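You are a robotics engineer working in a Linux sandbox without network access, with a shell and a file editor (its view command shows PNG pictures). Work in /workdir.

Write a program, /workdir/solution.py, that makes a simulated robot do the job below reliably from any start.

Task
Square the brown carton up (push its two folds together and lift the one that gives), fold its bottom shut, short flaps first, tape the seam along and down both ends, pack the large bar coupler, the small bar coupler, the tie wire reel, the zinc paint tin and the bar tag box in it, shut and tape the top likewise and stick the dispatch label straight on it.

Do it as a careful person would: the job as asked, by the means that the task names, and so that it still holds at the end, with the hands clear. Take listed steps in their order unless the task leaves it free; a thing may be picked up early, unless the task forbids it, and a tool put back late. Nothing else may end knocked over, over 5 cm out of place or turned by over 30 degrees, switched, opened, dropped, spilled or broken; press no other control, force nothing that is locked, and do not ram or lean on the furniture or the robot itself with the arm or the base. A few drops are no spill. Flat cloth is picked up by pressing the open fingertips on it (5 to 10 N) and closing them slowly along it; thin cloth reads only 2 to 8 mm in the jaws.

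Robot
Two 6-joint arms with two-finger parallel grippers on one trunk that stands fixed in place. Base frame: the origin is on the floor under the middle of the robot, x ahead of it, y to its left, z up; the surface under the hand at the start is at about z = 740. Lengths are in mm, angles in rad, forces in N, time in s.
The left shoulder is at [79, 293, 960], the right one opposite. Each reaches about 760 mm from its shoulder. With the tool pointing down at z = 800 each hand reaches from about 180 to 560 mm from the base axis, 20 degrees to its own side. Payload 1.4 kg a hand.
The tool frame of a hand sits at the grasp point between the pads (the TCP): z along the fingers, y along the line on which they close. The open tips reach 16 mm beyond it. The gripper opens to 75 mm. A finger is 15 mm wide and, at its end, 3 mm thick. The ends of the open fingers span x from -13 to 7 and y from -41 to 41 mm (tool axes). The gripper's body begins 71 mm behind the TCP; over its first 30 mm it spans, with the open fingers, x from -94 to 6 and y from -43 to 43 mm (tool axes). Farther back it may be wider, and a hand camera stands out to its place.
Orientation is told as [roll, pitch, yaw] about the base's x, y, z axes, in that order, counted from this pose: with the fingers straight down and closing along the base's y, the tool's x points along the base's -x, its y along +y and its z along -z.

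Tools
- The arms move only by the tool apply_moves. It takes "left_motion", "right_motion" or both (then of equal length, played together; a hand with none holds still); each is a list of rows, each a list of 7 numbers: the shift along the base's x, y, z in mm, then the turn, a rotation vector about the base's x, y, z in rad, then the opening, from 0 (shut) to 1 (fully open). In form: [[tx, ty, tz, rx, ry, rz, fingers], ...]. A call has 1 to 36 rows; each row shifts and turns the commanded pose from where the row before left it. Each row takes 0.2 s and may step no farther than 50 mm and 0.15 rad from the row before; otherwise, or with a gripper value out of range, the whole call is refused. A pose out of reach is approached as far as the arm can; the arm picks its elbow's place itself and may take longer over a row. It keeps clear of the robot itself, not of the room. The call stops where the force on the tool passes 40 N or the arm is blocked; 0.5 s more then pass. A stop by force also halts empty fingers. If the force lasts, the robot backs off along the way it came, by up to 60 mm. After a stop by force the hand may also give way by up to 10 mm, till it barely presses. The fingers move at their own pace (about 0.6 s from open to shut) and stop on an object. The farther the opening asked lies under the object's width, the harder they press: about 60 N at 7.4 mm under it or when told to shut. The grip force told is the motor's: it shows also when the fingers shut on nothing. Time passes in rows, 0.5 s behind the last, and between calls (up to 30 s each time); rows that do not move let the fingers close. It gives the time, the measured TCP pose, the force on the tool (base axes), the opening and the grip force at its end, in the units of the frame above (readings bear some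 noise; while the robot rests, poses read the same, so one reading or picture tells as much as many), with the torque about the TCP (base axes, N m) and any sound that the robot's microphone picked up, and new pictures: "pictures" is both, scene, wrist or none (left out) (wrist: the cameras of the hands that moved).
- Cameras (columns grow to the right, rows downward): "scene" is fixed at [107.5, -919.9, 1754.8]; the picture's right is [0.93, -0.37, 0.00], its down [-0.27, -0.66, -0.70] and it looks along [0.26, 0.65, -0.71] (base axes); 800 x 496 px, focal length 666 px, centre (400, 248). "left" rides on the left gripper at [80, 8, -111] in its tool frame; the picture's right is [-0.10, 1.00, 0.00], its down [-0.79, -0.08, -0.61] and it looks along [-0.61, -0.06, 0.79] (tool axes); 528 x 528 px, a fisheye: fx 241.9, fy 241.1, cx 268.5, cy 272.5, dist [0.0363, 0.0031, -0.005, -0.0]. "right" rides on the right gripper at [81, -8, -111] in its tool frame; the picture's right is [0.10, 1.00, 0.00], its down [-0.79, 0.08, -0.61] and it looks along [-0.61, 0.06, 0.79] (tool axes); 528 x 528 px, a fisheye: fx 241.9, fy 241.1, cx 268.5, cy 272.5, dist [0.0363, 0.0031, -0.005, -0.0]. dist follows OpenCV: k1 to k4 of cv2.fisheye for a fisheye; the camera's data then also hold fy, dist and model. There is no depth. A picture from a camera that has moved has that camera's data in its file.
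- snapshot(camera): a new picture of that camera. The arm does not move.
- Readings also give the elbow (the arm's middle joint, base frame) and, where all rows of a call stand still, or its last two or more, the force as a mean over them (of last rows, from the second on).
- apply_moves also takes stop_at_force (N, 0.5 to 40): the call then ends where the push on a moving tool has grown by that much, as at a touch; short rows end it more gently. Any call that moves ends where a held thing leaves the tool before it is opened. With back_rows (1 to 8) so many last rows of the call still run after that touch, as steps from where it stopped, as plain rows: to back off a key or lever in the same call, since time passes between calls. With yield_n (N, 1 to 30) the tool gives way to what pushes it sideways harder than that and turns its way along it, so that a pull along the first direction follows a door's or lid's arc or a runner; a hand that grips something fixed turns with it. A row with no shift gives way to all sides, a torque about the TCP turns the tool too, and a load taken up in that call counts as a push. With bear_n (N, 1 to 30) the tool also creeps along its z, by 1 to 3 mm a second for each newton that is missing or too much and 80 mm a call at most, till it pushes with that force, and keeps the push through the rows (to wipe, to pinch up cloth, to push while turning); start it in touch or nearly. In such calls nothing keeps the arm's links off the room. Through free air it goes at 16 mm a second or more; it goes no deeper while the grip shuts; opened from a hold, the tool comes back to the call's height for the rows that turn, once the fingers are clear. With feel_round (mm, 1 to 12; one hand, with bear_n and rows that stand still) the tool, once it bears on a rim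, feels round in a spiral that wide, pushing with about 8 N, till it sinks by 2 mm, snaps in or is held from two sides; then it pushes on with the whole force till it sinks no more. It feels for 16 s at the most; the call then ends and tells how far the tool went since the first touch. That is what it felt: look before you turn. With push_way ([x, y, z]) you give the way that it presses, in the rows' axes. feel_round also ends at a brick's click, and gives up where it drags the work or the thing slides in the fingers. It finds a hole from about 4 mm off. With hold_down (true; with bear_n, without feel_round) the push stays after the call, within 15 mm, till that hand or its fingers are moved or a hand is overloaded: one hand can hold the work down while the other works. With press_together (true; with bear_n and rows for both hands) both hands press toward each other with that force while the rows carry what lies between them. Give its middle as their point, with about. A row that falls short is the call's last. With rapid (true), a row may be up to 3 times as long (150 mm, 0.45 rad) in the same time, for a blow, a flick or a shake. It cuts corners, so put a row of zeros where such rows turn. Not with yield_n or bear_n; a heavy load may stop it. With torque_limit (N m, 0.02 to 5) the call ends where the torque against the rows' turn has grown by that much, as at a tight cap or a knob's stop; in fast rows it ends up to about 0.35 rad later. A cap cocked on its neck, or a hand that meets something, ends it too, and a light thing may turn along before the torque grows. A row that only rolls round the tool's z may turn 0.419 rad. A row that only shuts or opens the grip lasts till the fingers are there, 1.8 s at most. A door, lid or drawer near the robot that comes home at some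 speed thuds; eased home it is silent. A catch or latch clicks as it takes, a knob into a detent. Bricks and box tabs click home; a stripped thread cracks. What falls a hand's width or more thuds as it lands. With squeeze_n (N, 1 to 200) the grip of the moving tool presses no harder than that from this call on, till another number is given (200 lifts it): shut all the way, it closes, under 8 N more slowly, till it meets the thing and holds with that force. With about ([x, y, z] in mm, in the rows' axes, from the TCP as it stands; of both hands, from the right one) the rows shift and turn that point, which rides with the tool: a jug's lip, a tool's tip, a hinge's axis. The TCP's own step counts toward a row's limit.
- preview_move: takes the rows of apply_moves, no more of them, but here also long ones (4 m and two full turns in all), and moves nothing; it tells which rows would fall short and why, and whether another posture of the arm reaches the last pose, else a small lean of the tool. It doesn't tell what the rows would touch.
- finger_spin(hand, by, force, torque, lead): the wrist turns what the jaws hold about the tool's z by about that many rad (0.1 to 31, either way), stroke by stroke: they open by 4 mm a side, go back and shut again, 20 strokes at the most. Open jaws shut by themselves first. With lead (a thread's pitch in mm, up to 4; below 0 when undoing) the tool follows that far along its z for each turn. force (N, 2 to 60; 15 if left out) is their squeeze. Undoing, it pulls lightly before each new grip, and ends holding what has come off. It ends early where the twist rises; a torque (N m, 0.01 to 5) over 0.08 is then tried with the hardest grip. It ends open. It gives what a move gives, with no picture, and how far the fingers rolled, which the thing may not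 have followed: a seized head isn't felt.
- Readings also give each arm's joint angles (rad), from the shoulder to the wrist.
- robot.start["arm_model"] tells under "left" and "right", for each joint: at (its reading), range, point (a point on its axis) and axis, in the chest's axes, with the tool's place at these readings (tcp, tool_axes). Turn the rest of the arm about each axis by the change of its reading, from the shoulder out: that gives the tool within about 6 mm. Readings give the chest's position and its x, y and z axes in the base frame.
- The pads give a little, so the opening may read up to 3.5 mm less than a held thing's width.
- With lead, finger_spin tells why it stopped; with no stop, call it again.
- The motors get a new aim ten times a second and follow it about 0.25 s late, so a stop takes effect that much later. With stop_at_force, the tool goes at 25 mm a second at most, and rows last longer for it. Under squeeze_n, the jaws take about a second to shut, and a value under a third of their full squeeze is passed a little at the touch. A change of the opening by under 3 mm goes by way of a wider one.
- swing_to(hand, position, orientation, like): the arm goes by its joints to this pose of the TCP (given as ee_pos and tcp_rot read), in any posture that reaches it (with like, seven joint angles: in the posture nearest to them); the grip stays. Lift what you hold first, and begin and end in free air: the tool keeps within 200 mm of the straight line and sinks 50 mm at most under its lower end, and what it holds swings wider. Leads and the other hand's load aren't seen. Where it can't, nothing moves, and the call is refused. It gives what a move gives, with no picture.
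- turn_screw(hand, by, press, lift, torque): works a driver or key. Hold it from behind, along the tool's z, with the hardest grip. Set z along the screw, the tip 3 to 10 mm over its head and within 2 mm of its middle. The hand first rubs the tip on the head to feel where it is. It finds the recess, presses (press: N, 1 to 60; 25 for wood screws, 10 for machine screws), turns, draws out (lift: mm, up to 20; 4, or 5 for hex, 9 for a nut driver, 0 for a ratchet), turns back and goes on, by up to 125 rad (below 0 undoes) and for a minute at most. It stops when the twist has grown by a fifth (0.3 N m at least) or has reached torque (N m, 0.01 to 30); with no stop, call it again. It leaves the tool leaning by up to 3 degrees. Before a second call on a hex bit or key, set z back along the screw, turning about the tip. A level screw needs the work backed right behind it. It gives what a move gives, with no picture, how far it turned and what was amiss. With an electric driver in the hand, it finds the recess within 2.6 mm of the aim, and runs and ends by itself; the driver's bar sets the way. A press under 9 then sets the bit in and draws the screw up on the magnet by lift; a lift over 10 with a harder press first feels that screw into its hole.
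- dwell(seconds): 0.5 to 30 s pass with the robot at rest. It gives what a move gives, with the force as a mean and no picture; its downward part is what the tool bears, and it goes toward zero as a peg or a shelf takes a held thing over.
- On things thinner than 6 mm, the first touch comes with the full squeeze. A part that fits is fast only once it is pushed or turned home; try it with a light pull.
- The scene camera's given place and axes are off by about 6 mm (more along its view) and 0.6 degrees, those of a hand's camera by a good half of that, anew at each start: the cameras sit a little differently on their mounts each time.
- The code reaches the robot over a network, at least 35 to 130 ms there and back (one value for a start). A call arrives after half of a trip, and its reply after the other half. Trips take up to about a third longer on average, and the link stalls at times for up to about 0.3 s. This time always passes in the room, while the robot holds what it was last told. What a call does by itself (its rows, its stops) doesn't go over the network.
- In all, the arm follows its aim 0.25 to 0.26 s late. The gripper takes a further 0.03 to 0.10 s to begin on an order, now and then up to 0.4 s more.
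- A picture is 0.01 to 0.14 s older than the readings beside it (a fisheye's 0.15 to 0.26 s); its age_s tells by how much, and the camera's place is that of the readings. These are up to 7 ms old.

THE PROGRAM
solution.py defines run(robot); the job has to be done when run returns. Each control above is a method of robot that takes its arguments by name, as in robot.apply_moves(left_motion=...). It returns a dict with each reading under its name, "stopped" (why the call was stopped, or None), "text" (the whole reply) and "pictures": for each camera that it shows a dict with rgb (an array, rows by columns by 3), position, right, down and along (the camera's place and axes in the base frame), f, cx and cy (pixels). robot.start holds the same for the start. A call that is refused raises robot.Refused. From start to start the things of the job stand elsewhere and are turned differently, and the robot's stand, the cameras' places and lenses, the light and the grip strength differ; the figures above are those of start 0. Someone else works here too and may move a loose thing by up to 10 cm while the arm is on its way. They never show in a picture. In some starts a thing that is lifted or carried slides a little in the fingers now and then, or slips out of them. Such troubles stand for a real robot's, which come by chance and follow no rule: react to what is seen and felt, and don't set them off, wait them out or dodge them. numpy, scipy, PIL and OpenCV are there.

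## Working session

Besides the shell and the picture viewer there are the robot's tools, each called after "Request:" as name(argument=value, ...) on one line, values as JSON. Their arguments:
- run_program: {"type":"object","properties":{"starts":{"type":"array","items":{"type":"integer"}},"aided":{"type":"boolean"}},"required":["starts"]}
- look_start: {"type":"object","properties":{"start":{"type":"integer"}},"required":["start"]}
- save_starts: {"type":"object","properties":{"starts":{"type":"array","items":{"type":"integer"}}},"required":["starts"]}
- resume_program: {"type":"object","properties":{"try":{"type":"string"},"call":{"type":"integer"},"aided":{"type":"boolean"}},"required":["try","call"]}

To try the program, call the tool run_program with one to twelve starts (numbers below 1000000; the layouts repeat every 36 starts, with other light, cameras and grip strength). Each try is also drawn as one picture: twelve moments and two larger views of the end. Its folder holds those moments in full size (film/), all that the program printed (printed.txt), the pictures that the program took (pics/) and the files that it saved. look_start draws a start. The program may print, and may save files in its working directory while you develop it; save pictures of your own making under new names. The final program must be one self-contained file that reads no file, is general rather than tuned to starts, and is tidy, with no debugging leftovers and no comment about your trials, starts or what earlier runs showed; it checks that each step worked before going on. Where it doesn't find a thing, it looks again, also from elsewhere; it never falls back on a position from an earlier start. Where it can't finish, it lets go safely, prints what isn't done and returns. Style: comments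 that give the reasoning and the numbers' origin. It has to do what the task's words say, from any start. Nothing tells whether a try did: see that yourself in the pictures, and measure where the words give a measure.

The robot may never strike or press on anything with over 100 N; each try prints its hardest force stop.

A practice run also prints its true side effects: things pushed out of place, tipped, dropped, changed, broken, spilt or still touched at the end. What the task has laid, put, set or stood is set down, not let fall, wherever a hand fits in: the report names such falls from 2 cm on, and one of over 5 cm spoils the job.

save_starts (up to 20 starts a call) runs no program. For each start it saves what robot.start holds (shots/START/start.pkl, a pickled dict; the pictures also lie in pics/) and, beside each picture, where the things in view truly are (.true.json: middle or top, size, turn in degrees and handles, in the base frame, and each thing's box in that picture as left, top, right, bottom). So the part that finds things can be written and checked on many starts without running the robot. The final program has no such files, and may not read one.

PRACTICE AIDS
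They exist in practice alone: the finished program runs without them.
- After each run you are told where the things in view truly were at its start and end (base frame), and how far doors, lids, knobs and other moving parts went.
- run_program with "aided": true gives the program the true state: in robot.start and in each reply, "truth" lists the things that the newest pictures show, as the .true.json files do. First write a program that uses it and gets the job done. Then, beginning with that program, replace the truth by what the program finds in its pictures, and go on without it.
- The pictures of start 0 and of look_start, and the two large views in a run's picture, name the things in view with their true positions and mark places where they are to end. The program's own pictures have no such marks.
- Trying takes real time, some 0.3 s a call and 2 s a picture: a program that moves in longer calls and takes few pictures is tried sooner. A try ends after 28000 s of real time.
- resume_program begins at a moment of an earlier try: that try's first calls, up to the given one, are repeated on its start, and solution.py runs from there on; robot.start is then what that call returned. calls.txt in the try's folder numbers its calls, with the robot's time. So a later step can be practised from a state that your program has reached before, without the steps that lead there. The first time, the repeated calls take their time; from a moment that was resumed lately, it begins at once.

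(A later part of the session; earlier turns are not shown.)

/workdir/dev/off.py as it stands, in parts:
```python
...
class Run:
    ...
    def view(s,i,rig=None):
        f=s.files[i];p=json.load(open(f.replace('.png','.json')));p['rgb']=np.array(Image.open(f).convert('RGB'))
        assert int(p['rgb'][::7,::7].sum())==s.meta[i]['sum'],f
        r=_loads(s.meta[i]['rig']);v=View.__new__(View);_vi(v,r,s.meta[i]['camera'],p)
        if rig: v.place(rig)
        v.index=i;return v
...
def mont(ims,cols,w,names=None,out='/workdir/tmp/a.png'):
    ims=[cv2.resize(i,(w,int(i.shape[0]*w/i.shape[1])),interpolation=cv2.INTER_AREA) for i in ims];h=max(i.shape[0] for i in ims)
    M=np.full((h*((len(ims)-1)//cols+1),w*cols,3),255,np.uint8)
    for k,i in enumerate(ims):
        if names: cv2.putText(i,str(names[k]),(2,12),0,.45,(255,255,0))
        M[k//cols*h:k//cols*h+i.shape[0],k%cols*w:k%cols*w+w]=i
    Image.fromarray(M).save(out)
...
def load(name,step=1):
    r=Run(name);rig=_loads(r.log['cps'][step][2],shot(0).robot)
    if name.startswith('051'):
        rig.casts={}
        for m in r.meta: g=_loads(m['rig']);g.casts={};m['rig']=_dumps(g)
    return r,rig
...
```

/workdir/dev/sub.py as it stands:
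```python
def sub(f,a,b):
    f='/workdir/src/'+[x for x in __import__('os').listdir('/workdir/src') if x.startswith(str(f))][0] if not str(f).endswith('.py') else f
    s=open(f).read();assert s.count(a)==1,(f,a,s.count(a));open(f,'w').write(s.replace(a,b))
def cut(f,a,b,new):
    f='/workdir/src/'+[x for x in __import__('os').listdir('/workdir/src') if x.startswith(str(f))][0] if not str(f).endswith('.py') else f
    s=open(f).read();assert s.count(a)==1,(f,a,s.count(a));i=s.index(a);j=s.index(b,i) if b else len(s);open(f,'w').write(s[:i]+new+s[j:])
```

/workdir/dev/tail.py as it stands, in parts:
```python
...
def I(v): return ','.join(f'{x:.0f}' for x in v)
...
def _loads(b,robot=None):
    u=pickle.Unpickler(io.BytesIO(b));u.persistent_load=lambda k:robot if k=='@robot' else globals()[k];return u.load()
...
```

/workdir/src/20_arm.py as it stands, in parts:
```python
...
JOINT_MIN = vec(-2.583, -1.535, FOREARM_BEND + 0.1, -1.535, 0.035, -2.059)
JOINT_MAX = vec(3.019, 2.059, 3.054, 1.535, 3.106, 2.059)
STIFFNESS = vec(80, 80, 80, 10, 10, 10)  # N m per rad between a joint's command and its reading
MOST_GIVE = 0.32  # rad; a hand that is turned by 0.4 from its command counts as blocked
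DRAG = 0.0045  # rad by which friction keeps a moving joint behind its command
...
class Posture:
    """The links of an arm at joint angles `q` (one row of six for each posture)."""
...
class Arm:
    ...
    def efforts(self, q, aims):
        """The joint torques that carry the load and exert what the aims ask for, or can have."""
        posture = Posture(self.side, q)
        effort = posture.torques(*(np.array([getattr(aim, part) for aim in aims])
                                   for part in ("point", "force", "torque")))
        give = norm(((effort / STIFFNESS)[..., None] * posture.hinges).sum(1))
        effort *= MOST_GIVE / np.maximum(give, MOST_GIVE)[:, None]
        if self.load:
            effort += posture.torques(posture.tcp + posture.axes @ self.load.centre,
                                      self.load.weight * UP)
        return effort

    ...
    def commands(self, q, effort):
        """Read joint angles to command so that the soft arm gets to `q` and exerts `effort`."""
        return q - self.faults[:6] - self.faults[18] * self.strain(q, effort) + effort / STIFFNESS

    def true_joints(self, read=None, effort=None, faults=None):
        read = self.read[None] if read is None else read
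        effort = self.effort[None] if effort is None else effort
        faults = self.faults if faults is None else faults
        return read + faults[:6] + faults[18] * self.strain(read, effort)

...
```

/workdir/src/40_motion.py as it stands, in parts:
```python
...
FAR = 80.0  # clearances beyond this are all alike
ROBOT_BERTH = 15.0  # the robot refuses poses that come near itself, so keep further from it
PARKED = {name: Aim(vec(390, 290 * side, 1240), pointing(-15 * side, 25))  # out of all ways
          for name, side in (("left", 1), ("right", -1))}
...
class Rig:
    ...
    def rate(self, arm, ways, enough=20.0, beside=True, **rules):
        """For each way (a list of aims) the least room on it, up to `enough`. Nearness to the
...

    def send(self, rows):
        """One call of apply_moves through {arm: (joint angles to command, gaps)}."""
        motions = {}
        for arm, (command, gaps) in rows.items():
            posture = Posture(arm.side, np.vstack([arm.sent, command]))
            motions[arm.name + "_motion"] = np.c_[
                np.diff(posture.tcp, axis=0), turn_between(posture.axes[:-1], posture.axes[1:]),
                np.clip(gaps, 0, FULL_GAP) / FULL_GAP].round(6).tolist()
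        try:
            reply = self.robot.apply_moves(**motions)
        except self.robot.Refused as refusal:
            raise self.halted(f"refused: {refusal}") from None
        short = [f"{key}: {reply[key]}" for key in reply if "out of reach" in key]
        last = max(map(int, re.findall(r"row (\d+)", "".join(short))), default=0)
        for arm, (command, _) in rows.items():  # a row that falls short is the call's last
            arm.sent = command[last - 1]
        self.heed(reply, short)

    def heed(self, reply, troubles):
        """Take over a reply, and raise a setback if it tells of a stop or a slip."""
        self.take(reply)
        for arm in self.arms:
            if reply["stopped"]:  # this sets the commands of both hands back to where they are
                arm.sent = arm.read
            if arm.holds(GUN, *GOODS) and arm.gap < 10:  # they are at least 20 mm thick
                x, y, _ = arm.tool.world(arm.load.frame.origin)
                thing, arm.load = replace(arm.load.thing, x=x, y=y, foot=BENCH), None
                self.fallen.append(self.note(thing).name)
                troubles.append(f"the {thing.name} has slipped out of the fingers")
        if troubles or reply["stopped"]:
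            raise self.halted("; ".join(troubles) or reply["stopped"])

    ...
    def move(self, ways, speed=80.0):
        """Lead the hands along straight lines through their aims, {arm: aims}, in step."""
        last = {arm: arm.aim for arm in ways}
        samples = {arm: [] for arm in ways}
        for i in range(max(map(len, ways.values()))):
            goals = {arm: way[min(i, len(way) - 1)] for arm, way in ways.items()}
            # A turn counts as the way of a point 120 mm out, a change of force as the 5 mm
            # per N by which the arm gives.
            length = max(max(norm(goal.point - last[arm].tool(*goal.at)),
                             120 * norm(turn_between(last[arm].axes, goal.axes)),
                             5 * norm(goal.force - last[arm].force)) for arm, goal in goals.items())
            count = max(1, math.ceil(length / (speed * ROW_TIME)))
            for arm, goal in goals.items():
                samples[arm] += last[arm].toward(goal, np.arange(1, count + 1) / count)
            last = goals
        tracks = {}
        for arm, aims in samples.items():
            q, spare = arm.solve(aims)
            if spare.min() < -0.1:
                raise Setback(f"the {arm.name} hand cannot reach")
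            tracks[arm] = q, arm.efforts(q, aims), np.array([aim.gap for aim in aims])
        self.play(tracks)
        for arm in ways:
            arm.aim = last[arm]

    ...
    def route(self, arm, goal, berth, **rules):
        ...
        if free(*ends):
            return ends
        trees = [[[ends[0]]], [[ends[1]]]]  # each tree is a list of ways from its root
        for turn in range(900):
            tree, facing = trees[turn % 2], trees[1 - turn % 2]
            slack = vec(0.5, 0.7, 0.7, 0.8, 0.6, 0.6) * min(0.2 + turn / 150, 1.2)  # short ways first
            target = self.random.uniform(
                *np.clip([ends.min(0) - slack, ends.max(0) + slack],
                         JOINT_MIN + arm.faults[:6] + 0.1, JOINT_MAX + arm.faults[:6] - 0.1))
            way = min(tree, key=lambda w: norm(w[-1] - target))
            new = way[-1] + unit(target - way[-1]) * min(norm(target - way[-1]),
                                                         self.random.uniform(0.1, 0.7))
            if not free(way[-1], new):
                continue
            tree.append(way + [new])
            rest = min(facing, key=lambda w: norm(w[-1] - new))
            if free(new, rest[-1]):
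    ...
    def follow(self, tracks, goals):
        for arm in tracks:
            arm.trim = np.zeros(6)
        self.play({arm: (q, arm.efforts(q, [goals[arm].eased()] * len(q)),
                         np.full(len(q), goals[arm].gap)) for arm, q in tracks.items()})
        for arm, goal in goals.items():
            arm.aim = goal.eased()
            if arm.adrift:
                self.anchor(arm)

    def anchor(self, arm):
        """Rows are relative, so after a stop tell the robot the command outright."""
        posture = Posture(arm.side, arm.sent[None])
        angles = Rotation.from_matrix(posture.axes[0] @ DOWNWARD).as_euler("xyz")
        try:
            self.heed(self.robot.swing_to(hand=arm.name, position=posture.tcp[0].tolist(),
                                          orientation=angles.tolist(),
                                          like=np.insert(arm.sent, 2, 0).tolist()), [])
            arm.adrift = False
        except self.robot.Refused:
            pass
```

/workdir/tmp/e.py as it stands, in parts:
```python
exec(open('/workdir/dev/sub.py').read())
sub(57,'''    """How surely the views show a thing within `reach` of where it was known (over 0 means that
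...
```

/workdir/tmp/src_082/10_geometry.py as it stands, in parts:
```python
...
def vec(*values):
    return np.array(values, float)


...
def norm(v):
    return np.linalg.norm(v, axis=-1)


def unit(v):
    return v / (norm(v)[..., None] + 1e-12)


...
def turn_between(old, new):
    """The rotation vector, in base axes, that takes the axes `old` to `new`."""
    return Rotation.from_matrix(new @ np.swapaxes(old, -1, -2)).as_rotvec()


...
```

```bash
cd /workdir; cat > tmp/t8.py <<'EOF'
exec(open('/workdir/dev/off.py').read())
for d in sorted(glob.glob('/workdir/runs/08[24]_*')):
    L=pickle.load(open(d+'/log.pkl','rb'));txt=open(d+'/out.txt').read()
    bl={int(a):int(b) for a,b in re.findall(r'\*\* (\d+) stopped in row (\d+) \(left hand\): the arm was blocked',txt)}
    o=[]
    for name,n,c,read,e in L['fric']:
        if name!='left': continue
        p=Posture(1,np.vstack([c[-1],read]));dp=norm(p.tcp[0]-p.tcp[1]);da=math.degrees(norm(turn_between(*p.axes)))
        if dp>55: o.append(f"{dp:.0f}/{da:.0f}/{np.degrees(np.abs(c[-1]-read).max()):.0f}"+(f'!{bl[n+1]}' if n+1 in bl else ''))
    print(d[14:],*o[:16])
EOF
python3 tmp/t8.py
```

```text
082_start0 120/23/11 120/23/11 120/23/12!7 119/23/12 120/23/12
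082_start1 117/22/11 118/22/11 121/23/12 121/23/12 118/22/10 118/22/11 122/23/11 122/23/12 123/24/13
082_start10 114/22/11 114/22/11
082_start11 112/21/11 111/21/11 114/23/12 113/22/12 107/20/9 107/20/9 107/20/9 113/19/9 113/19/8 113/19/9 113/20/9 115/20/10 112/19/11
082_start12 115/22/11 116/22/11 116/21/10 116/21/10
082_start13 109/21/11 110/21/11 111/22/12 111/22/12 109/19/9 109/19/9 109/20/10
082_start14 119/22/10 119/22/10 121/23/12 121/23/12 116/21/11 117/21/11 118/21/11 122/21/10 123/21/10 123/22/10 123/22/10 122/21/11 122/21/11 122/21/11
082_start2 114/21/11 114/21/11 117/22/12 117/22/12 112/20/10 112/20/10 112/21/11 114/20/9 114/20/9 114/20/9 114/20/9 95/16/7 95/16/7 95/16/6
082_start4 117/22/10 117/22/11 119/23/13 119/23/13 120/22/12 121/22/12 120/22/11
082_start5
082_start6 117/22/11 117/22/11 118/22/11 118/22/11 117/21/11 117/21/10 118/23/13
082_start9
084_start0 95/18/8 95/18/8 97/19/9 97/19/9 96/17/7 96/17/7 98/18/9 98/18/9 98/19/9 98/19/9 97/17/8 96/17/8 95/18/9 96/18/9 96/19/10 96/19/9
084_start1 93/17/8 93/17/8 95/18/10 95/18/10 93/17/8 93/17/8 93/17/7 97/17/9 97/17/9 96/17/9 96/17/9 99/17/10 99/17/10 99/18/11 86/13/5 96/16/7
084_start10 94/18/9 94/18/9 96/19/10 96/19/10 92/17/8 92/17/8 92/17/8
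084_start11 105/20/10 105/20/10 103/19/10 103/19/10 103/19/10 104/19/10 105/20/11 105/20/11 102/19/10 102/19/10 103/19/10 114/20/9 114/20/9 105/16/7 105/16/7 105/16/7
084_start12 97/18/9 97/18/9 99/19/11 99/19/11 95/18/9 95/18/9 95/18/10 98/18/8 98/17/8 98/17/8 98/17/8 103/18/9 103/18/9 103/18/9
084_start13
084_start3
084_start4 94/17/8 94/18/8 96/18/9 96/18/9 94/17/8 94/17/9 94/17/9 98/17/9 98/17/8 98/17/9 98/17/9 102/17/8 102/17/8 102/17/8
084_start5 97/18/9 97/18/10 99/19/11 99/19/11 97/18/9 97/18/9 97/18/9
084_start6 99/18/10 99/19/10 100/19/10 100/19/10 98/18/9 97/18/9 97/18/8 100/17/8 99/17/8 99/17/7 99/17/7 104/18/9 104/18/9 104/18/9
084_start7 92/18/9 92/18/9 93/18/9 93/18/9 92/17/8 93/17/8 93/17/8 93/16/7 94/16/8 94/16/8 94/16/8 102/18/10 102/18/10 102/18/9
084_start9 93/18/9 93/18/9 95/18/9 95/18/9 95/18/9 95/18/9 95/18/9
```

```bash
cd /workdir; cat > tmp/t8.py <<'EOF'
exec(open('/workdir/dev/off.py').read())
for d in sorted(glob.glob('/workdir/runs/08[24]_*')):
    L=pickle.load(open(d+'/log.pkl','rb'));txt=open(d+'/out.txt').read();arm=_loads(L['cps'][1][2]).left
    o=[]
    for name,n,c,read,e in L['fric']:
        if name!='left': continue
        p=Posture(1,np.vstack([c[-1],arm.true_joints(read[None],e[None])[0]]));dp=norm(p.tcp[0]-p.tcp[1]);da=math.degrees(norm(turn_between(*p.axes)))
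        if dp>70: o.append((dp,da))
    if o: print(d[14:],txt.count('** ') and len(re.findall(r'\*\*.*left hand.: the arm was blocked',txt)),np.array(o[0]),np.max(o,0))
EOF
python3 tmp/t8.py
```

```text
082_start0 4 [122.6  23.7] [123.3  23.7]
082_start1 3 [114.   21.3] [120.4  23.6]
082_start10 1 [116.5  24. ] [116.7  24. ]
082_start11 1 [130.9  24.1] [139.9  26.5]
082_start12 3 [125.4  24.2] [126.9  24.3]
082_start13 0 [105.6  21.4] [107.1  21.9]
082_start14 0 [108.1  18.7] [110.3  19.7]
082_start2 0 [103.9  20.2] [106.4  21.2]
082_start4 0 [115.8  21.3] [119.9  22.8]
082_start6 4 [113.   21.9] [114.8  23. ]
084_start0 0 [94.7 18.3] [103.8  19.2]
084_start1 0 [89.  16.4] [94.7 17.5]
084_start10 0 [95.8 19.9] [97.9 20.8]
084_start11 5 [127.1  22.7] [138.   25.6]
084_start12 0 [104.1  19.9] [111.   20.8]
084_start4 0 [90.5 16.6] [98.5 17.4]
084_start5 0 [91.7 17.4] [93.4 17.9]
084_start6 0 [95.7 18.6] [100.2  19.1]
084_start7 0 [85.6 18.2] [91.4 18.7]
084_start9 0 [84.2 16.7] [86.4 17.3]
```

```bash
cd /workdir; python3 - <<'EOF'
exec(open('/workdir/dev/sub.py').read())
sub(20,'MOST_GIVE = 0.32  # rad; a hand that is turned by 0.4 from','MOST_GIVE = 0.33  # rad; a hand that is truly turned by 0.4 from')
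sub(20,'''        give = norm(((effort / STIFFNESS)[..., None] * posture.hinges).sum(1))
        effort *= MOST_GIVE / np.maximum(give, MOST_GIVE)[:, None]
''','''        give, off = ((turns[..., None] * posture.hinges).sum(1)
                     for turns in (effort / STIFFNESS, self.commands(q, 0) - q))
        most = MOST_GIVE - (unit(give) * off).sum(1)
        effort *= (most / np.maximum(norm(give), most))[:, None]
''')
EOF
dev/v 084_start10 "SETBACK 149" 22 8 | grep -v -E "^truth|search|match"; grep -E "^(14[6-9]|15[0-9]|16[0-9])\b" runs/084_start10/calls.txt | cut -c1-200 | head -8; cat > tmp/t9.py <<'EOF'
exec(open('/workdir/dev/off.py').read())
np.set_printoptions(precision=2)
r=Run(sys.argv[1]);a,b=int(sys.argv[2]),int(sys.argv[3]);print('faults',_loads(r.log['cps'][1][2]).right.faults[:6])
for name,n,c,read,e in r.log['fric']:
    if name=='right' and a<=n<=b: print(n,'cmd',c[-1],'read',read)
for i,m in enumerate(r.meta):
    if a<=m['call']<=b and m['camera']=='scene': g=_loads(m['rig']).right;print('view',i,m['call'],'sent',g.sent,'read',g.read)
EOF
python3 tmp/t9.py 084_start10 146 178
```

```text
shut (30, 40)
in hand [-1.3 -0.1  0.1] 0.8333333333333334
steady 21 -12,23,-48,58,-54
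roller -1,-142,6
roller -1,-108,69
roller 1,-74,66
roller -1,139,42
roller -1,171,18
SETBACK 149 stopped in row 26 (right hand): the arm was blocked [tape:2611, return_gun:2535, lay_gun:2526, travel:930, follow:951, 
149  l at 389,290,1238 F -0,0,0 gap 0.0
149  r at 764,-136,1134 F 1,1,-5 gap 21.8
SETBACK 160 right hand  (row 30: joint 6 at its end (1 is at the shoulder); short by 7.0 mm and 0.052 rad) [tape:2611, return_gun:2535, lay_gun:2526, travel:930, follow:9
160  l at 390,290,1240 F -1,0,-1 gap 0.0
160  r at 457,-534,842 F -3,2,-5 gap 21.8
SETBACK 164 right hand  (row 1: joint 6 at its end (1 is at the shoulder); short by 18.0 mm and 0.052 rad) [recover:3070, let_go:3059, 
164  l at 390,290,1240 F -0,0,-0 gap 0.0
164  r at 455,-534,844 F 0,-1,-4 gap 21.8
SETBACK 168 right hand  (row 1: joint 6 at its end (1 is at the shoulder); short by 19.0 mm and 0.052 rad) [recover:3070, let_go:3059, 
168  l at 390,290,1240 F 0,0,1 gap 0.0
168  r at 456,-536,858 F 1,-0,-4 gap 21.8
gun back 27,12
== 5 turn the carton over call 190 t 337.5 pics 83 cpu 52 wall 703
146 282.8 s apply_moves
147 285.9 s apply_moves
148 288.9 s apply_moves
149 296.3 s apply_moves
150 296.4 s snapshot
151 296.4 s snapshot
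152 296.5 s snapshot
153 297.5 s apply_moves
faults [ 0.01 -0.   -0.   -0.    0.03 -0.01]
148 cmd [ 1.21  0.79  0.98 -0.29  2.69 -0.82] read [ 1.2   0.82  1.   -0.26  2.69 -0.77]
153 cmd [0.25 0.81 0.7  0.02 1.87 1.05] read [0.25 0.87 0.62 0.06 1.87 1.04]
154 cmd [ 0.28  0.51  1.34 -0.51  1.9   1.  ] read [ 0.28  0.57  1.28 -0.47  1.9   0.99]
172 cmd [-0.59  0.58  1.43  0.97  1.65  2.06] read [-0.58  0.57  1.45  1.    1.7   2.04]
173 cmd [-0.92  0.22  1.31  1.2   1.33  1.8 ] read [-0.91  0.22  1.28  1.25  1.4   1.8 ]
177 cmd [-0.73  0.78  1.38  0.93  1.51  1.99] read [-0.72  0.74  1.42  0.94  1.57  2.  ]
view 62 152 sent [0.25 0.85 0.73 0.12 1.87 1.02] read [0.25 0.85 0.73 0.12 1.87 1.02]
view 65 159 sent [ 0.29  0.5   1.35 -0.5   1.91  1.  ] read [ 0.28  0.57  1.28 -0.47  1.9   0.99]
view 68 163 sent [-0.66  0.78  1.39  0.93  1.49  1.97] read [-0.59  0.64  1.46  0.97  1.65  2.05]
view 71 167 sent [-0.62  0.7   1.42  0.94  1.55  2.  ] read [-0.59  0.64  1.45  0.99  1.66  2.05]
view 74 171 sent [-0.59  0.61  1.43  0.97  1.63  2.04] read [-0.59  0.6   1.45  0.99  1.68  2.05]
view 77 176 sent [-0.92  0.21  1.31  1.19  1.32  1.79] read [-0.91  0.22  1.28  1.25  1.4   1.8 ]
```

```bash
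cd /workdir; python3 tmp/t9.py 084_start6 438 445; grep -E "gun|SETBACK" runs/084_start6/out.txt | cut -c1-110 | tail -12; dev/v 084_start12 "SETBACK 299" 3 5| cut -c1-140; python3 tmp/t9.py 084_start12 296 302;  dev/v 084_start12 "SETBACK 242" 12 3| grep -E "search|grasp"
```

```text
faults [ 0.   -0.    0.01  0.03  0.01 -0.02]
438 cmd [-0.53  1.14  0.66  1.25  1.53  1.96] read [-0.53  1.14  0.74  1.21  1.57  1.97]
439 cmd [-0.53  1.16  0.66  1.25  1.54  1.96] read [-0.53  1.16  0.73  1.23  1.57  1.96]
440 cmd [-0.53  1.25  0.75  1.15  1.61  1.96] read [-0.53  1.22  0.77  1.11  1.58  1.97]
445 cmd [-0.53  1.19  0.75  1.1   1.54  1.97] read [-0.54  1.11  0.98  0.94  1.54  1.96]
view 147 444 sent [-0.53  1.26  0.76  1.14  1.61  1.96] read [-0.53  1.22  0.77  1.11  1.58  1.97]
  grasp tape gun 21.8 of 20
  search tape gun 0 740 0.67 485,-522 -> 0.83 481,-522,26 true 554,-469,769
  gun back 22,16
  search tape gun 0 740 0.60 485,-522 -> 0.93 481,-523,26 true 554,-469,769
  gun 12
  grasp tape gun 21.8 of 20
SETBACK 441 right hand out of reach, approached as far as the arm can: row 1 (row 1: the arm can't take that p
SETBACK 456 right hand out of reach, approached as far as the arm can: row 1 (row 1: the arm can't take that p
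SETBACK 471 right hand out of reach, approached as far as the arm can: row 1 (row 1: the arm can't take that p
SETBACK 487 right hand out of reach, approached as far as the arm can: row 1 (row 1: the arm can't take that p
  search tape gun 0 740 0.68 490,-527 -> 0.79 485,-527,26 true 558,-475,769
  gun back 29,16
stow small bar coupler 10 35,24,0,91,-4,-15,-12,-8
search small bar coupler 0 747 0.58 485,-107 -> 0.93 484,-109,98 true 488,-108,759
== 8 pack the tie wire reel call 292 t 549.4 pics 113 cpu 74 wall 975
search tie wire reel 0 740 0.56 334,215 -> 0.90 334,214,0 true 338,209,755
grasp tie wire reel 54.0 of 56
SETBACK 299 the right hand cannot reach [pack:2853, take_up:2838, fetch:2685, take:1750, 
299  l at 389,291,1240 lag -1,1,-0 0,-0,-0 F 0,-1,1 gap 0.0
299  r at 334,214,760 lag -0,0,5 0,-1,-0 F -0,-0,1 gap 54.0
truth 458,-134,7,90 bbf=90 fbf=90 lbf=90 rbf=90 btf=1 ftf=1 ltf=1 rtf=1?
faults [-0.01  0.    0.    0.04 -0.02 -0.09]
296 cmd [ 1.26  1.33  0.51  1.14  1.91 -1.82] read [ 1.26  1.34  0.51  1.14  1.91 -1.82]
297 cmd [ 1.26  1.32  0.51  1.14  1.91 -1.82] read [ 1.26  1.33  0.52  1.12  1.91 -1.82]
298 cmd [ 1.26  1.35  0.57  1.05  1.91 -1.82] read [ 1.26  1.34  0.6   1.03  1.91 -1.82]
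view 116 302 sent [ 1.26  1.36  0.58  1.04  1.91 -1.82] read [ 1.27  1.35  0.58  1.04  1.92 -1.82]
grasp small bar coupler 29.2 of 30
search small bar coupler 0 740 0.66 340,45 -> 0.85 340,42,60 true 369,47,753
grasp small bar coupler 0.0 of 30
SETBACK 242 the fingers have missed the small bar coupler [pack:2853, take_up:2838, fetch:2685, take:1748, grasp:838]
search small bar coupler 0 740 0.70 427,61 -> 0.95 426,58,62 true 431,63,753
search small bar coupler 2 740 0.60 418,52 -> 0.76 420,46,48 true 431,63,753
search small bar coupler 0 747 0.00 373,-161 -> 0.00 340,42,60 true 431,63,753
search small bar coupler 2 747 0.00 415,-143 -> 0.00 340,42,60 true 431,63,753
search small bar coupler 0 740 0.70 429,61 -> 0.95 428,63,62 true 431,63,753
search small bar coupler 2 740 0.61 429,68 -> 0.75 432,73,60 true 431,63,753
search small bar coupler 0 747 0.00 327,-41 -> 0.00 426,58,62 true 431,63,753
search small bar coupler 2 747 0.00 336,-31 -> 0.00 426,58,62 true 431,63,753
```

```bash
cd /workdir; cat > tmp/e.py <<'EOF'
exec(open('/workdir/dev/sub.py').read())
sub(40,'''    def send(self, rows):
        """One call of apply_moves through {arm: (joint angles to command, gaps)}."""''','''    def send(self, rows, missed=0.0):
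        """Call apply_moves with {arm: (joint angles to command, gaps)}. A row that falls short is
        the call's last; the rest follow as long as no more than 12 mm have been `missed` in all."""''')
cut(40,'''        short = [f"{key}''','    def heed','''        short = "; ".join(f"{key}: {reply[key]}" for key in reply if "out of reach" in key)
        done = max(map(int, re.findall(r"row (\\d+)", short)), default=len(gaps))
        missed += sum(float(shift) + 100 * float(turn)
                      for shift, turn in re.findall(r"([\\d.]+) mm and ([\\d.]+) rad", short))
        for arm, (command, _) in rows.items():
            arm.sent = command[done - 1]
            arm.adrift |= arm.name in short
        self.heed(reply, [short] * (missed > 12))
        if done < len(gaps):
            self.send({arm: [part[done:] for part in row] for arm, row in rows.items()}, missed)

''')
sub(40,'if spare.min() < -0.1:','if spare.min() < -0.14:')
sub(40,'''                         JOINT_MIN + arm.faults[:6] + 0.1, JOINT_MAX + arm.faults[:6] - 0.1))''','''                         JOINT_MIN + arm.faults[:6] + JOINT_BERTH,
                         JOINT_MAX + arm.faults[:6] - JOINT_BERTH))''')
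sub(40,'''PARKED = {''','''JOINT_BERTH = vec(0.1, 0.1, 0.45, 0.2, 0.2, 0.2)  # the robot follows badly with a straight elbow
PARKED = {''')
sub(40,'''        for arm in tracks:
            arm.trim = np.zeros(6)
''','''        for arm in tracks:
            arm.trim = np.zeros(6)
            self.anchor(arm)
''')
sub(40,'''            if arm.adrift:
                self.anchor(arm)
''','''            self.anchor(arm)
''')
sub(40,'''tell the robot the command outright."""
''','''tell the robot the command outright."""
        if not arm.adrift or self.rate(arm, [[arm.aim]], enough=FAR)[0] < 8:
            return
''')
EOF
python3 tmp/e.py; for s in 13 10 3; do grep -A2 "SETBACK.*gun has slipped" runs/084_start$s/out.txt | tail -1; done; dev/v 084_start13 "SETBACK 169" 2 6 | cut -c1-110;  dev/v 084_start10 "SETBACK 425" 0 4 | cut -c1-110
python3 - <<'EOF'
exec(open('/workdir/dev/off.py').read())
ims=[]
for run,call,cams in(('084_start13',169,('right','scene')),('084_start10',425,('scene',)),('084_start3',154,('scene','right')),('084_start3',158,('scene',))):
    r=Run(run)
    for c in cams:
        i=next(i for i,m in enumerate(r.meta) if m['call']>call and m['camera']==c);ims.append(r.view(i).rgb)
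mont(ims,3,400)
EOF
```

```text
 126  r at 463,-395,1084 lag 0,0,0 0,0,0 F -0,0,-0 gap 0.0
 404  r at 556,-460,960 lag 0,0,0 0,0,0 F -0,0,0 gap 0.0
 154  r at 498,-398,1081 lag 0,0,0 0,0,0 F 0,-1,0 gap 0.0
truth 430,-94,12,90 bbf=40 fbf=83 lbf=89 rbf=89 btf=1? ftf=1 ltf=0 rtf=1?
match 0.93 0.98 431 434,-95,12,89,42,42
truth 431,-95,12,90 bbf=40 fbf=44 lbf=88 rbf=87? btf=1? ftf=1? ltf=0 rtf=1?
search tape gun 0 740 0.60 630,-517 -> 0.26 629,-518,105 true 577,-396,769
search tape gun 0 740 0.74 620,-477 -> 0.86 618,-476,105 true 577,-396,769
move gun (0, 50)
SETBACK 169 a finger has come down on the tape gun [tape:2609, run_gun:2579, fetch_gun:2460, move_gun:2421, ta
169  l at 360,42,971 lag 1,1,0 0,0,0 F 0,-0,0 gap 25.7
169  r at 579,-371,788 lag 4,1,19 -0,-1,1 F -5,0,6 gap 47.8
search tape gun 3 740 0.31 713,-490 -> 0.40 704,-482,134 true 652,-406,769
search tape gun 4 740 0.42 709,-473 -> 0.34 707,-475,129 true 652,-406,769
search tape gun 5 740 0.37 710,-473 -> 0.33 714,-470,119 true 652,-406,769
truth 449,-136,7,90 bbf=90? fbf=90 lbf=90 rbf=90 btf=41 ftf=43 ltf=87 rtf=87
SETBACK 425 the right hand has no room (-331 mm at best) [tape:2609, run_gun:2579, fetch_gun:2460, move_gun:24
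```

View /workdir/tmp/a.png

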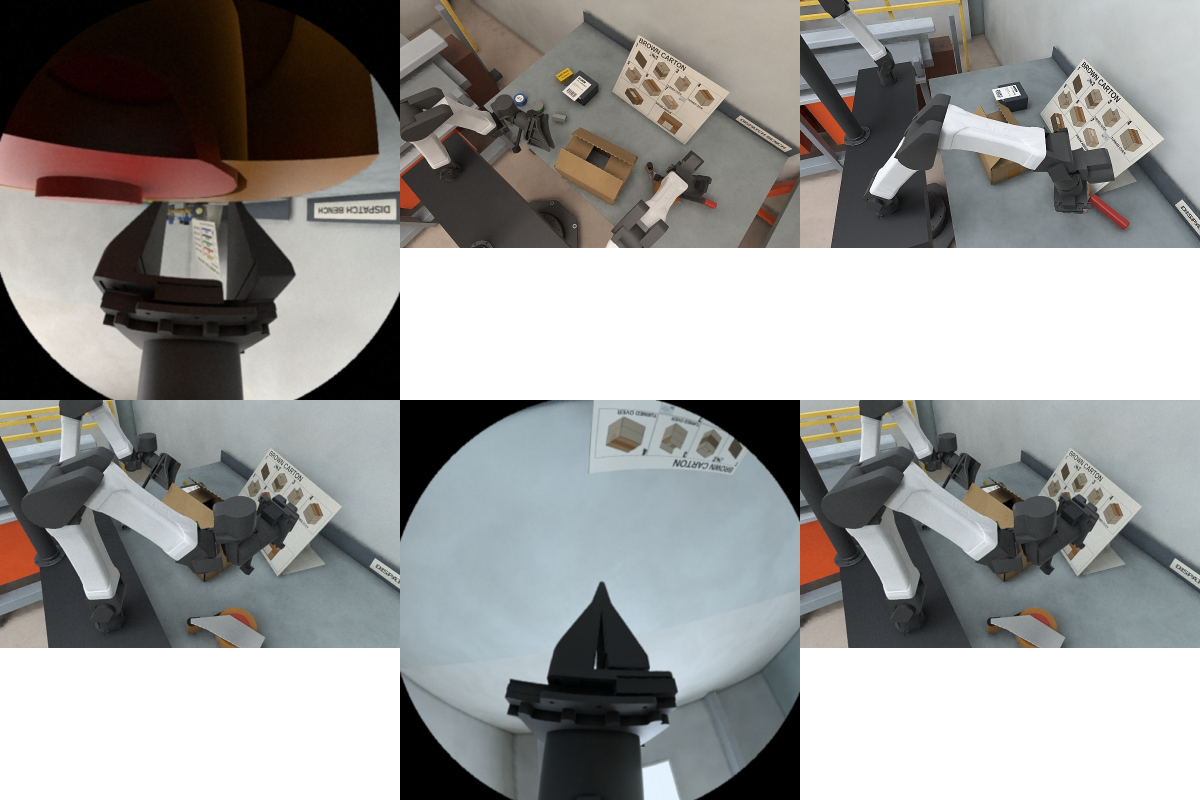

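```bash
cd /workdir; dev/v 084_start3 "SETBACK 154" 14 0 | cut -c1-130; grep -E "\*\* 15[0-9]" runs/084_start3/out.txt | cut -c1-120; python3 - <<'EOF'
exec(open('/workdir/dev/off.py').read())
r=Run('084_start3');ims=[];nm=[]
for name,n,c,read,e in r.log['fric']:
    if 150<=n<=172: print(n,name,I(Posture(1 if name=='left' else -1,read[None]).tcp[0]),end='; ')
for i,m in enumerate(r.meta):
    if m['camera']=='scene' and 120<m['call']<172: ims.append(r.view(i).rgb[60:400,200:620]);nm.append(m['call'])
mont(ims[-8:],4,240,nm[-8:])
EOF
```

```text
SETBACK 154 the tape gun has slipped out of the fingers [tape:2609, run_gun:2580, travel:930, follow:951, 
154  l at 362,-1,968 F 1,1,-1 gap 25.7
154  r at 498,-398,1081 F 0,-1,0 gap 0.0
truth 425,-106,10,90 bbf=40 fbf=42 lbf=88 rbf=88 btf=1? ftf=1 ltf=1 rtf=0
SETBACK 158 stopped in row 1 (right hand): the held thing left the tool [recover:3070, let_go:3059, 
158  l at 361,-1,968 F -0,0,-0 gap 25.7
158  r at 498,-398,1081 F 0,-0,1 gap 0.0
truth 425,-106,10,90 bbf=40 fbf=42 lbf=88 rbf=88? btf=1? ftf=1 ltf=1 rtf=0
match 0.01 0.11 195 343,21,-10,95,-18,28
match 0.54 0.15 317 672,-22,-0,99,42,70
match 0.56 0.07 229 603,58,13,87,64,26
match 0.51 0.06 368 579,-123,2,93,-20,34
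match 0.54 0.06 343 553,-28,16,105,-20,28
match 0.59 0.09 341 594,-124,0,101,38,78
match 0.56 0.04 233 596,-41,21,87,46,66
   ** 154 stopped in row 18 (right hand): the held thing left the tool; the commanded pose is now the measured one {'sto
   ** 158 stopped in row 1 (right hand): the held thing left the tool; the commanded pose is now the measured one {'stop
150 right 380,-526,765; 152 right 384,-528,811; 162 left 363,10,969; 162 right 476,-402,1094; 163 left 378,292,1235; 163 right 367,-296,1257; 169 left 369,-105,1082; 172 left 310,-35,1082; 
```

View /workdir/tmp/a.png

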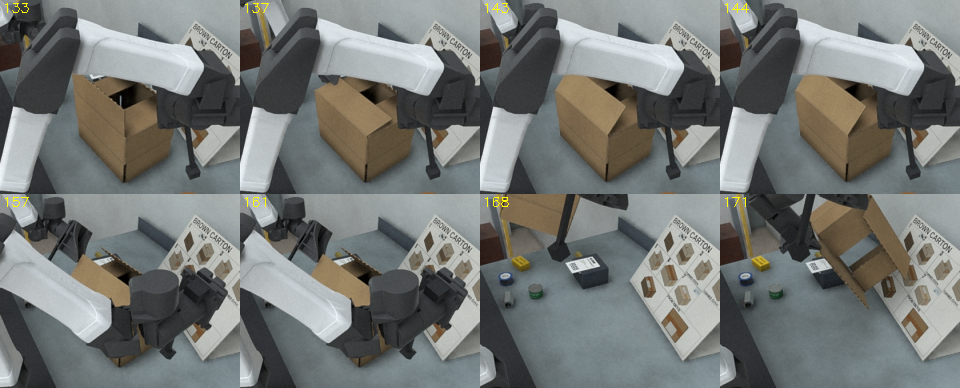

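```bash
cd /workdir; for s in 3 13; do sed -n '/== 3/,/SETBACK/p' runs/084_start$s/out.txt | grep -E "match|truth|long|carry" | sed -E 's/ +/ /g; s/ lbf.*//; s/match [0-9. ]+ ([0-9]+,)/m \1/' | tr '\n' ';'; echo; echo; done
```

```text
 m 428,-140,11,76,-4,0; m 427,-141,10,76,0,2; m 427,-141,10,76,0,2; truth 432,-143,11,90 bbf=-9 fbf=-1; m 426,-152,8,83,-2,0; m 424,-145,8,89,-4,0; m 424,-145,8,89,-4,0; m 425,-144,8,89,-4,2; long far (0, 82); truth 426,-144,8,90 bbf=83 fbf=-1; m 426,-144,7,89,-4,42; truth 425,-144,8,90 bbf=41 fbf=-1; m 425,-145,8,89,-4,42; long near (0, 82); truth 429,-144,8,90 bbf=40 fbf=83; m 431,-144,9,89,42,44; truth 431,-142,9,90 bbf=40 fbf=42;

 m 439,-140,4,91,-2,0; truth 434,-137,3,90 bbf=0 fbf=0; m 429,-139,-0,92,-2,-2; long far (0, 82); truth 428,-138,0,90 bbf=82 fbf=0; m 431,-139,-0,90,0,42; truth 428,-140,-1,90 bbf=41 fbf=0; m 431,-139,-1,90,-2,40; long near (0, 82); truth 431,-139,-1,90 bbf=40 fbf=82; m 435,-139,0,88,40,40; truth 431,-137,0,90 bbf=40 fbf=41;
```

```bash
cd /workdir; for s in 3 13; do sed -n '/== 4/,/SETBACK/p' runs/084_start$s/out.txt | grep -v "\*\*" | sed -E 's/ +/ /g; s/ lbf.*//; s/match [0-9. ]+ ([0-9]+,)/m \1/' | cut -c1-70 | tail -n +6| tr '\n' ';'; echo; echo; done; sed -n '/== 1/,/== 3/p' runs/084_start3/out.txt | sed -E 's/ +/ /g' | cut -c1-70 | tr '\n' ';'
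```

```text
 m 431,-144,9,89,42,44; truth 431,-142,9,90 bbf=40 fbf=42; search tape gun 0 740 0.60 323,-500 -> 0.91 316,-502,10 true 404,-471; gun 18; grasp tape gun 21.8 of 20;tape the bottom: the tape gun has slipped out of the fingers;SETBACK 154 the tape gun has slipped out of the fingers ['tape:2609', ;

 m 435,-139,0,88,40,40; truth 431,-137,0,90 bbf=40 fbf=41; search tape gun 0 740 0.63 484,-454 -> 0.41 487,-451,7 true 554,-421,; search tape gun 0 740 0.72 479,-454 -> 0.82 473,-453,10 true 554,-421; gun 30; grasp tape gun 21.9 of 20;tape the bottom: the tape gun has slipped out of the fingers;SETBACK 126 the tape gun has slipped out of the fingers ['tape:2609', ;

== 1 square the carton up call 35 t 39.9 pics 25 cpu 13 wall 111; slide (0, 15, 25); match 0.96 0.96 266 360,-124,-32,2,0,0; match 0.94 0.82 250 379,-88,-13,2,0,0; slide (-20, 0, 5); match 0.95 0.85 278 380,-87,-14,2,0,0; match 0.93 0.85 278 376,-77,-11,2,0,0; slide (0, -15, 5); match 0.93 0.82 282 378,-76,-11,2,0,0; match 0.94 0.78 286 384,-80,-8,2,0,0; match 0.93 0.89 292 382,-80,-8,2,0,0; match 0.95 0.93 317 389,-34,-7,74,0,0; match 0.96 0.93 317 389,-34,-7,74,0,0;== 2 stand it with its bottom up call 85 t 127.2 pics 49 cpu 24 wall 2; place 10 0,440,-137,6; match 0.92 0.76 279 388,-34,-6,72,0,0; carry dict_values([(80, 60, 15, 30), (70, 70, 15, -90)]); match 0.94 0.87 354 427,-141,10,77,0,-8; match 0.74 0.28 328 477,-128,11,92,0,0;== 3 fold the bottom in call 96 t 146.9 pics 55 cpu 28 wall 305;
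```

```bash
cd /workdir; dev/v 084_start9 "SETBACK 404" 3 9 | cut -c1-120; echo; dev/v 084_start9 "SETBACK 324" 12 0 | grep -v truth| cut -c1-100;  grep -h "grasp tie" runs/084*/out.txt | awk '{printf "%s ", $5}'; grep -h "grasp zinc" runs/084*/out.txt | awk '{printf "%s ", $5}'
```

```text
search small bar coupler 0 740 0.68 377,85 -> 0.79 379,82,150 true 381,75,753
grasp small bar coupler 29.5 of 30
match 0.93 0.86 166 439,-134,7,90,2,0
stow small bar coupler 10 35,24,0,91,-4,-15,-12,-8
search small bar coupler 0 747 0.63 472,-108 -> 0.91 471,-109,97 true 468,-116,759
== 8 pack the tie wire reel call 397 t 684.5 pics 148 cpu 92 wall 1181
shift tie wire reel (0, -24) 380,80,0,20
search tie wire reel 0 740 0.45 532,52 -> 0.88 531,52,0 true 531,45,755
grasp tie wire reel 54.4 of 56
SETBACK 404 the tie wire reel has slipped out of the fingers [pack:2853, take_up:2837, pass_on:2821, shift:2726, fetch:2
404  l at 532,46,831 F 0,0,-1 gap 0.0
404  r at 387,-292,1241 F 0,-0,0 gap 0.0
truth 439,-137,5,90 bbf=90 fbf=90 lbf=90 rbf=90? btf=1 ftf=1 ltf=1 rtf=1?

SETBACK 324 the large bar coupler cannot be passed to the right hand [pack:2853, take_up:2837, pass_
324  l at 381,221,832 lag 1,1,-1 -0,0,0 F 2,-0,-1 gap 50.4
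324  r at 390,-290,1244 lag 0,-0,4 -0,-1,-0 F 0,-0,-0 gap 0.0
match 0.89 0.83 205 441,-136,6,90,2,0
shift large bar coupler (0, 12) 380,100,165,15
search large bar coupler 2 740 0.51 431,52 -> 0.61 443,60,65 true 425,42,770
search large bar coupler 2 740 0.51 431,49 -> 0.78 426,48,38 true 425,42,770
search large bar coupler 2 740 0.47 431,49 -> 0.55 437,47,41 true 425,42,770
search large bar coupler 2 740 0.54 434,34 -> 0.75 429,42,40 true 425,42,770
grasp large bar coupler 31.7 of 32
search large bar coupler 2 740 0.24 374,92 -> 0.92 380,101,165 true 380,95,770
grasp large bar coupler 31.7 of 32
54.0 54.5 54.2 54.6 54.0 54.4 54.0 53.7 54.3 54.6 54.0 29.6 29.6 29.6 29.6 54.2 54.6 54.2 54.4 51.0 51.0 51.0 51.0 51.2 51.2 51.1 50.9 51.1 51.0 51.0 51.1 51.1 51.1 51.1 
```

```bash
cd /workdir; ls; wc -l src/*.py dev/*; ls tmp | head -50; ls -d runs/* 2>/dev/null | tail -5; ls | tail
```

```text
dev
pics
runs
shots
solution.py
src
start0
tmp
    31 src/00_head.py
    89 src/10_geometry.py
   242 src/20_arm.py
   202 src/30_things.py
   408 src/40_motion.py
   340 src/50_vision.py
   144 src/55_calibrate.py
   242 src/57_survey.py
    59 src/58_handle.py
   174 src/60_square.py
   155 src/62_turn.py
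   148 src/64_flaps.py
   367 src/66_tape.py
   246 src/68_pack.py
   156 src/70_label.py
   103 src/90_run.py
    20 dev/b.py
    60 dev/cal1.py
    36 dev/cal2.py
    46 dev/cal3.py
    34 dev/cam.py
     9 dev/crop.py
   152 dev/drv.py
    15 dev/dry.py
     4 dev/dryall.sh
     5 dev/drypack.py
    22 dev/flaps.py
    10 dev/gun.py
    54 dev/kin.py
     2 dev/last.sh
    25 dev/lay.py
    24 dev/lay2.py
     6 dev/mk.py
    13 dev/mk.sh
    14 dev/mont.py
     4 dev/o
    77 dev/off.py
    39 dev/p1.py
    15 dev/p10.py
    17 dev/p11.py
    11 dev/p12.py
     9 dev/p13.py
    30 dev/p14.py
    24 dev/p15.py
    21 dev/p16.py
    15 dev/p17.py
    14 dev/p18.py
    31 dev/p19.py
    19 dev/p2.py
    27 dev/p20.py
    25 dev/p21.py
    15 dev/p22.py
    13 dev/p23.py
    19 dev/p24.py
    13 dev/p25.py
    15 dev/p3.py
    22 dev/p4.py
    13 dev/p5.py
    11 dev/p6.py
    22 dev/p7.py
    18 dev/p8.py
    22 dev/p9.py
     6 dev/pic.py
     3 dev/s
    15 dev/stubs.py
     6 dev/sub.py
    86 dev/tail.py
     6 dev/tr.py
     3 dev/v
     9 dev/x_truth.py
  4352 total
A.txt
C.txt
a.png
b.png
cal.pkl
carve.py
col.py
cp
d0.txt
d1.txt
dry_a.txt
dry_b.txt
e.py
flip.py
k.py
lay.pkl
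lay2.pkl
log.pkl
m0.png
m1.png
m2.png
mk.py
out.txt
r0.txt
r1.txt
r10.txt
r2.txt
r3.txt
r4.txt
r5.txt
r9.txt
s0.txt
s1.txt
s2.txt
s3.txt
s3_0.txt
s3_1.txt
s3_10.txt
s3_11.txt
s3_12.txt
s3_13.txt
s3_14.txt
s3_15.txt
s3_16.txt
s3_17.txt
s3_18.txt
s3_19.txt
s3_2.txt
s3_20.txt
s3_21.txt
runs/084_start4
runs/084_start5
runs/084_start6
runs/084_start7
runs/084_start9
dev
pics
runs
shots
solution.py
src
start0
tmp
```

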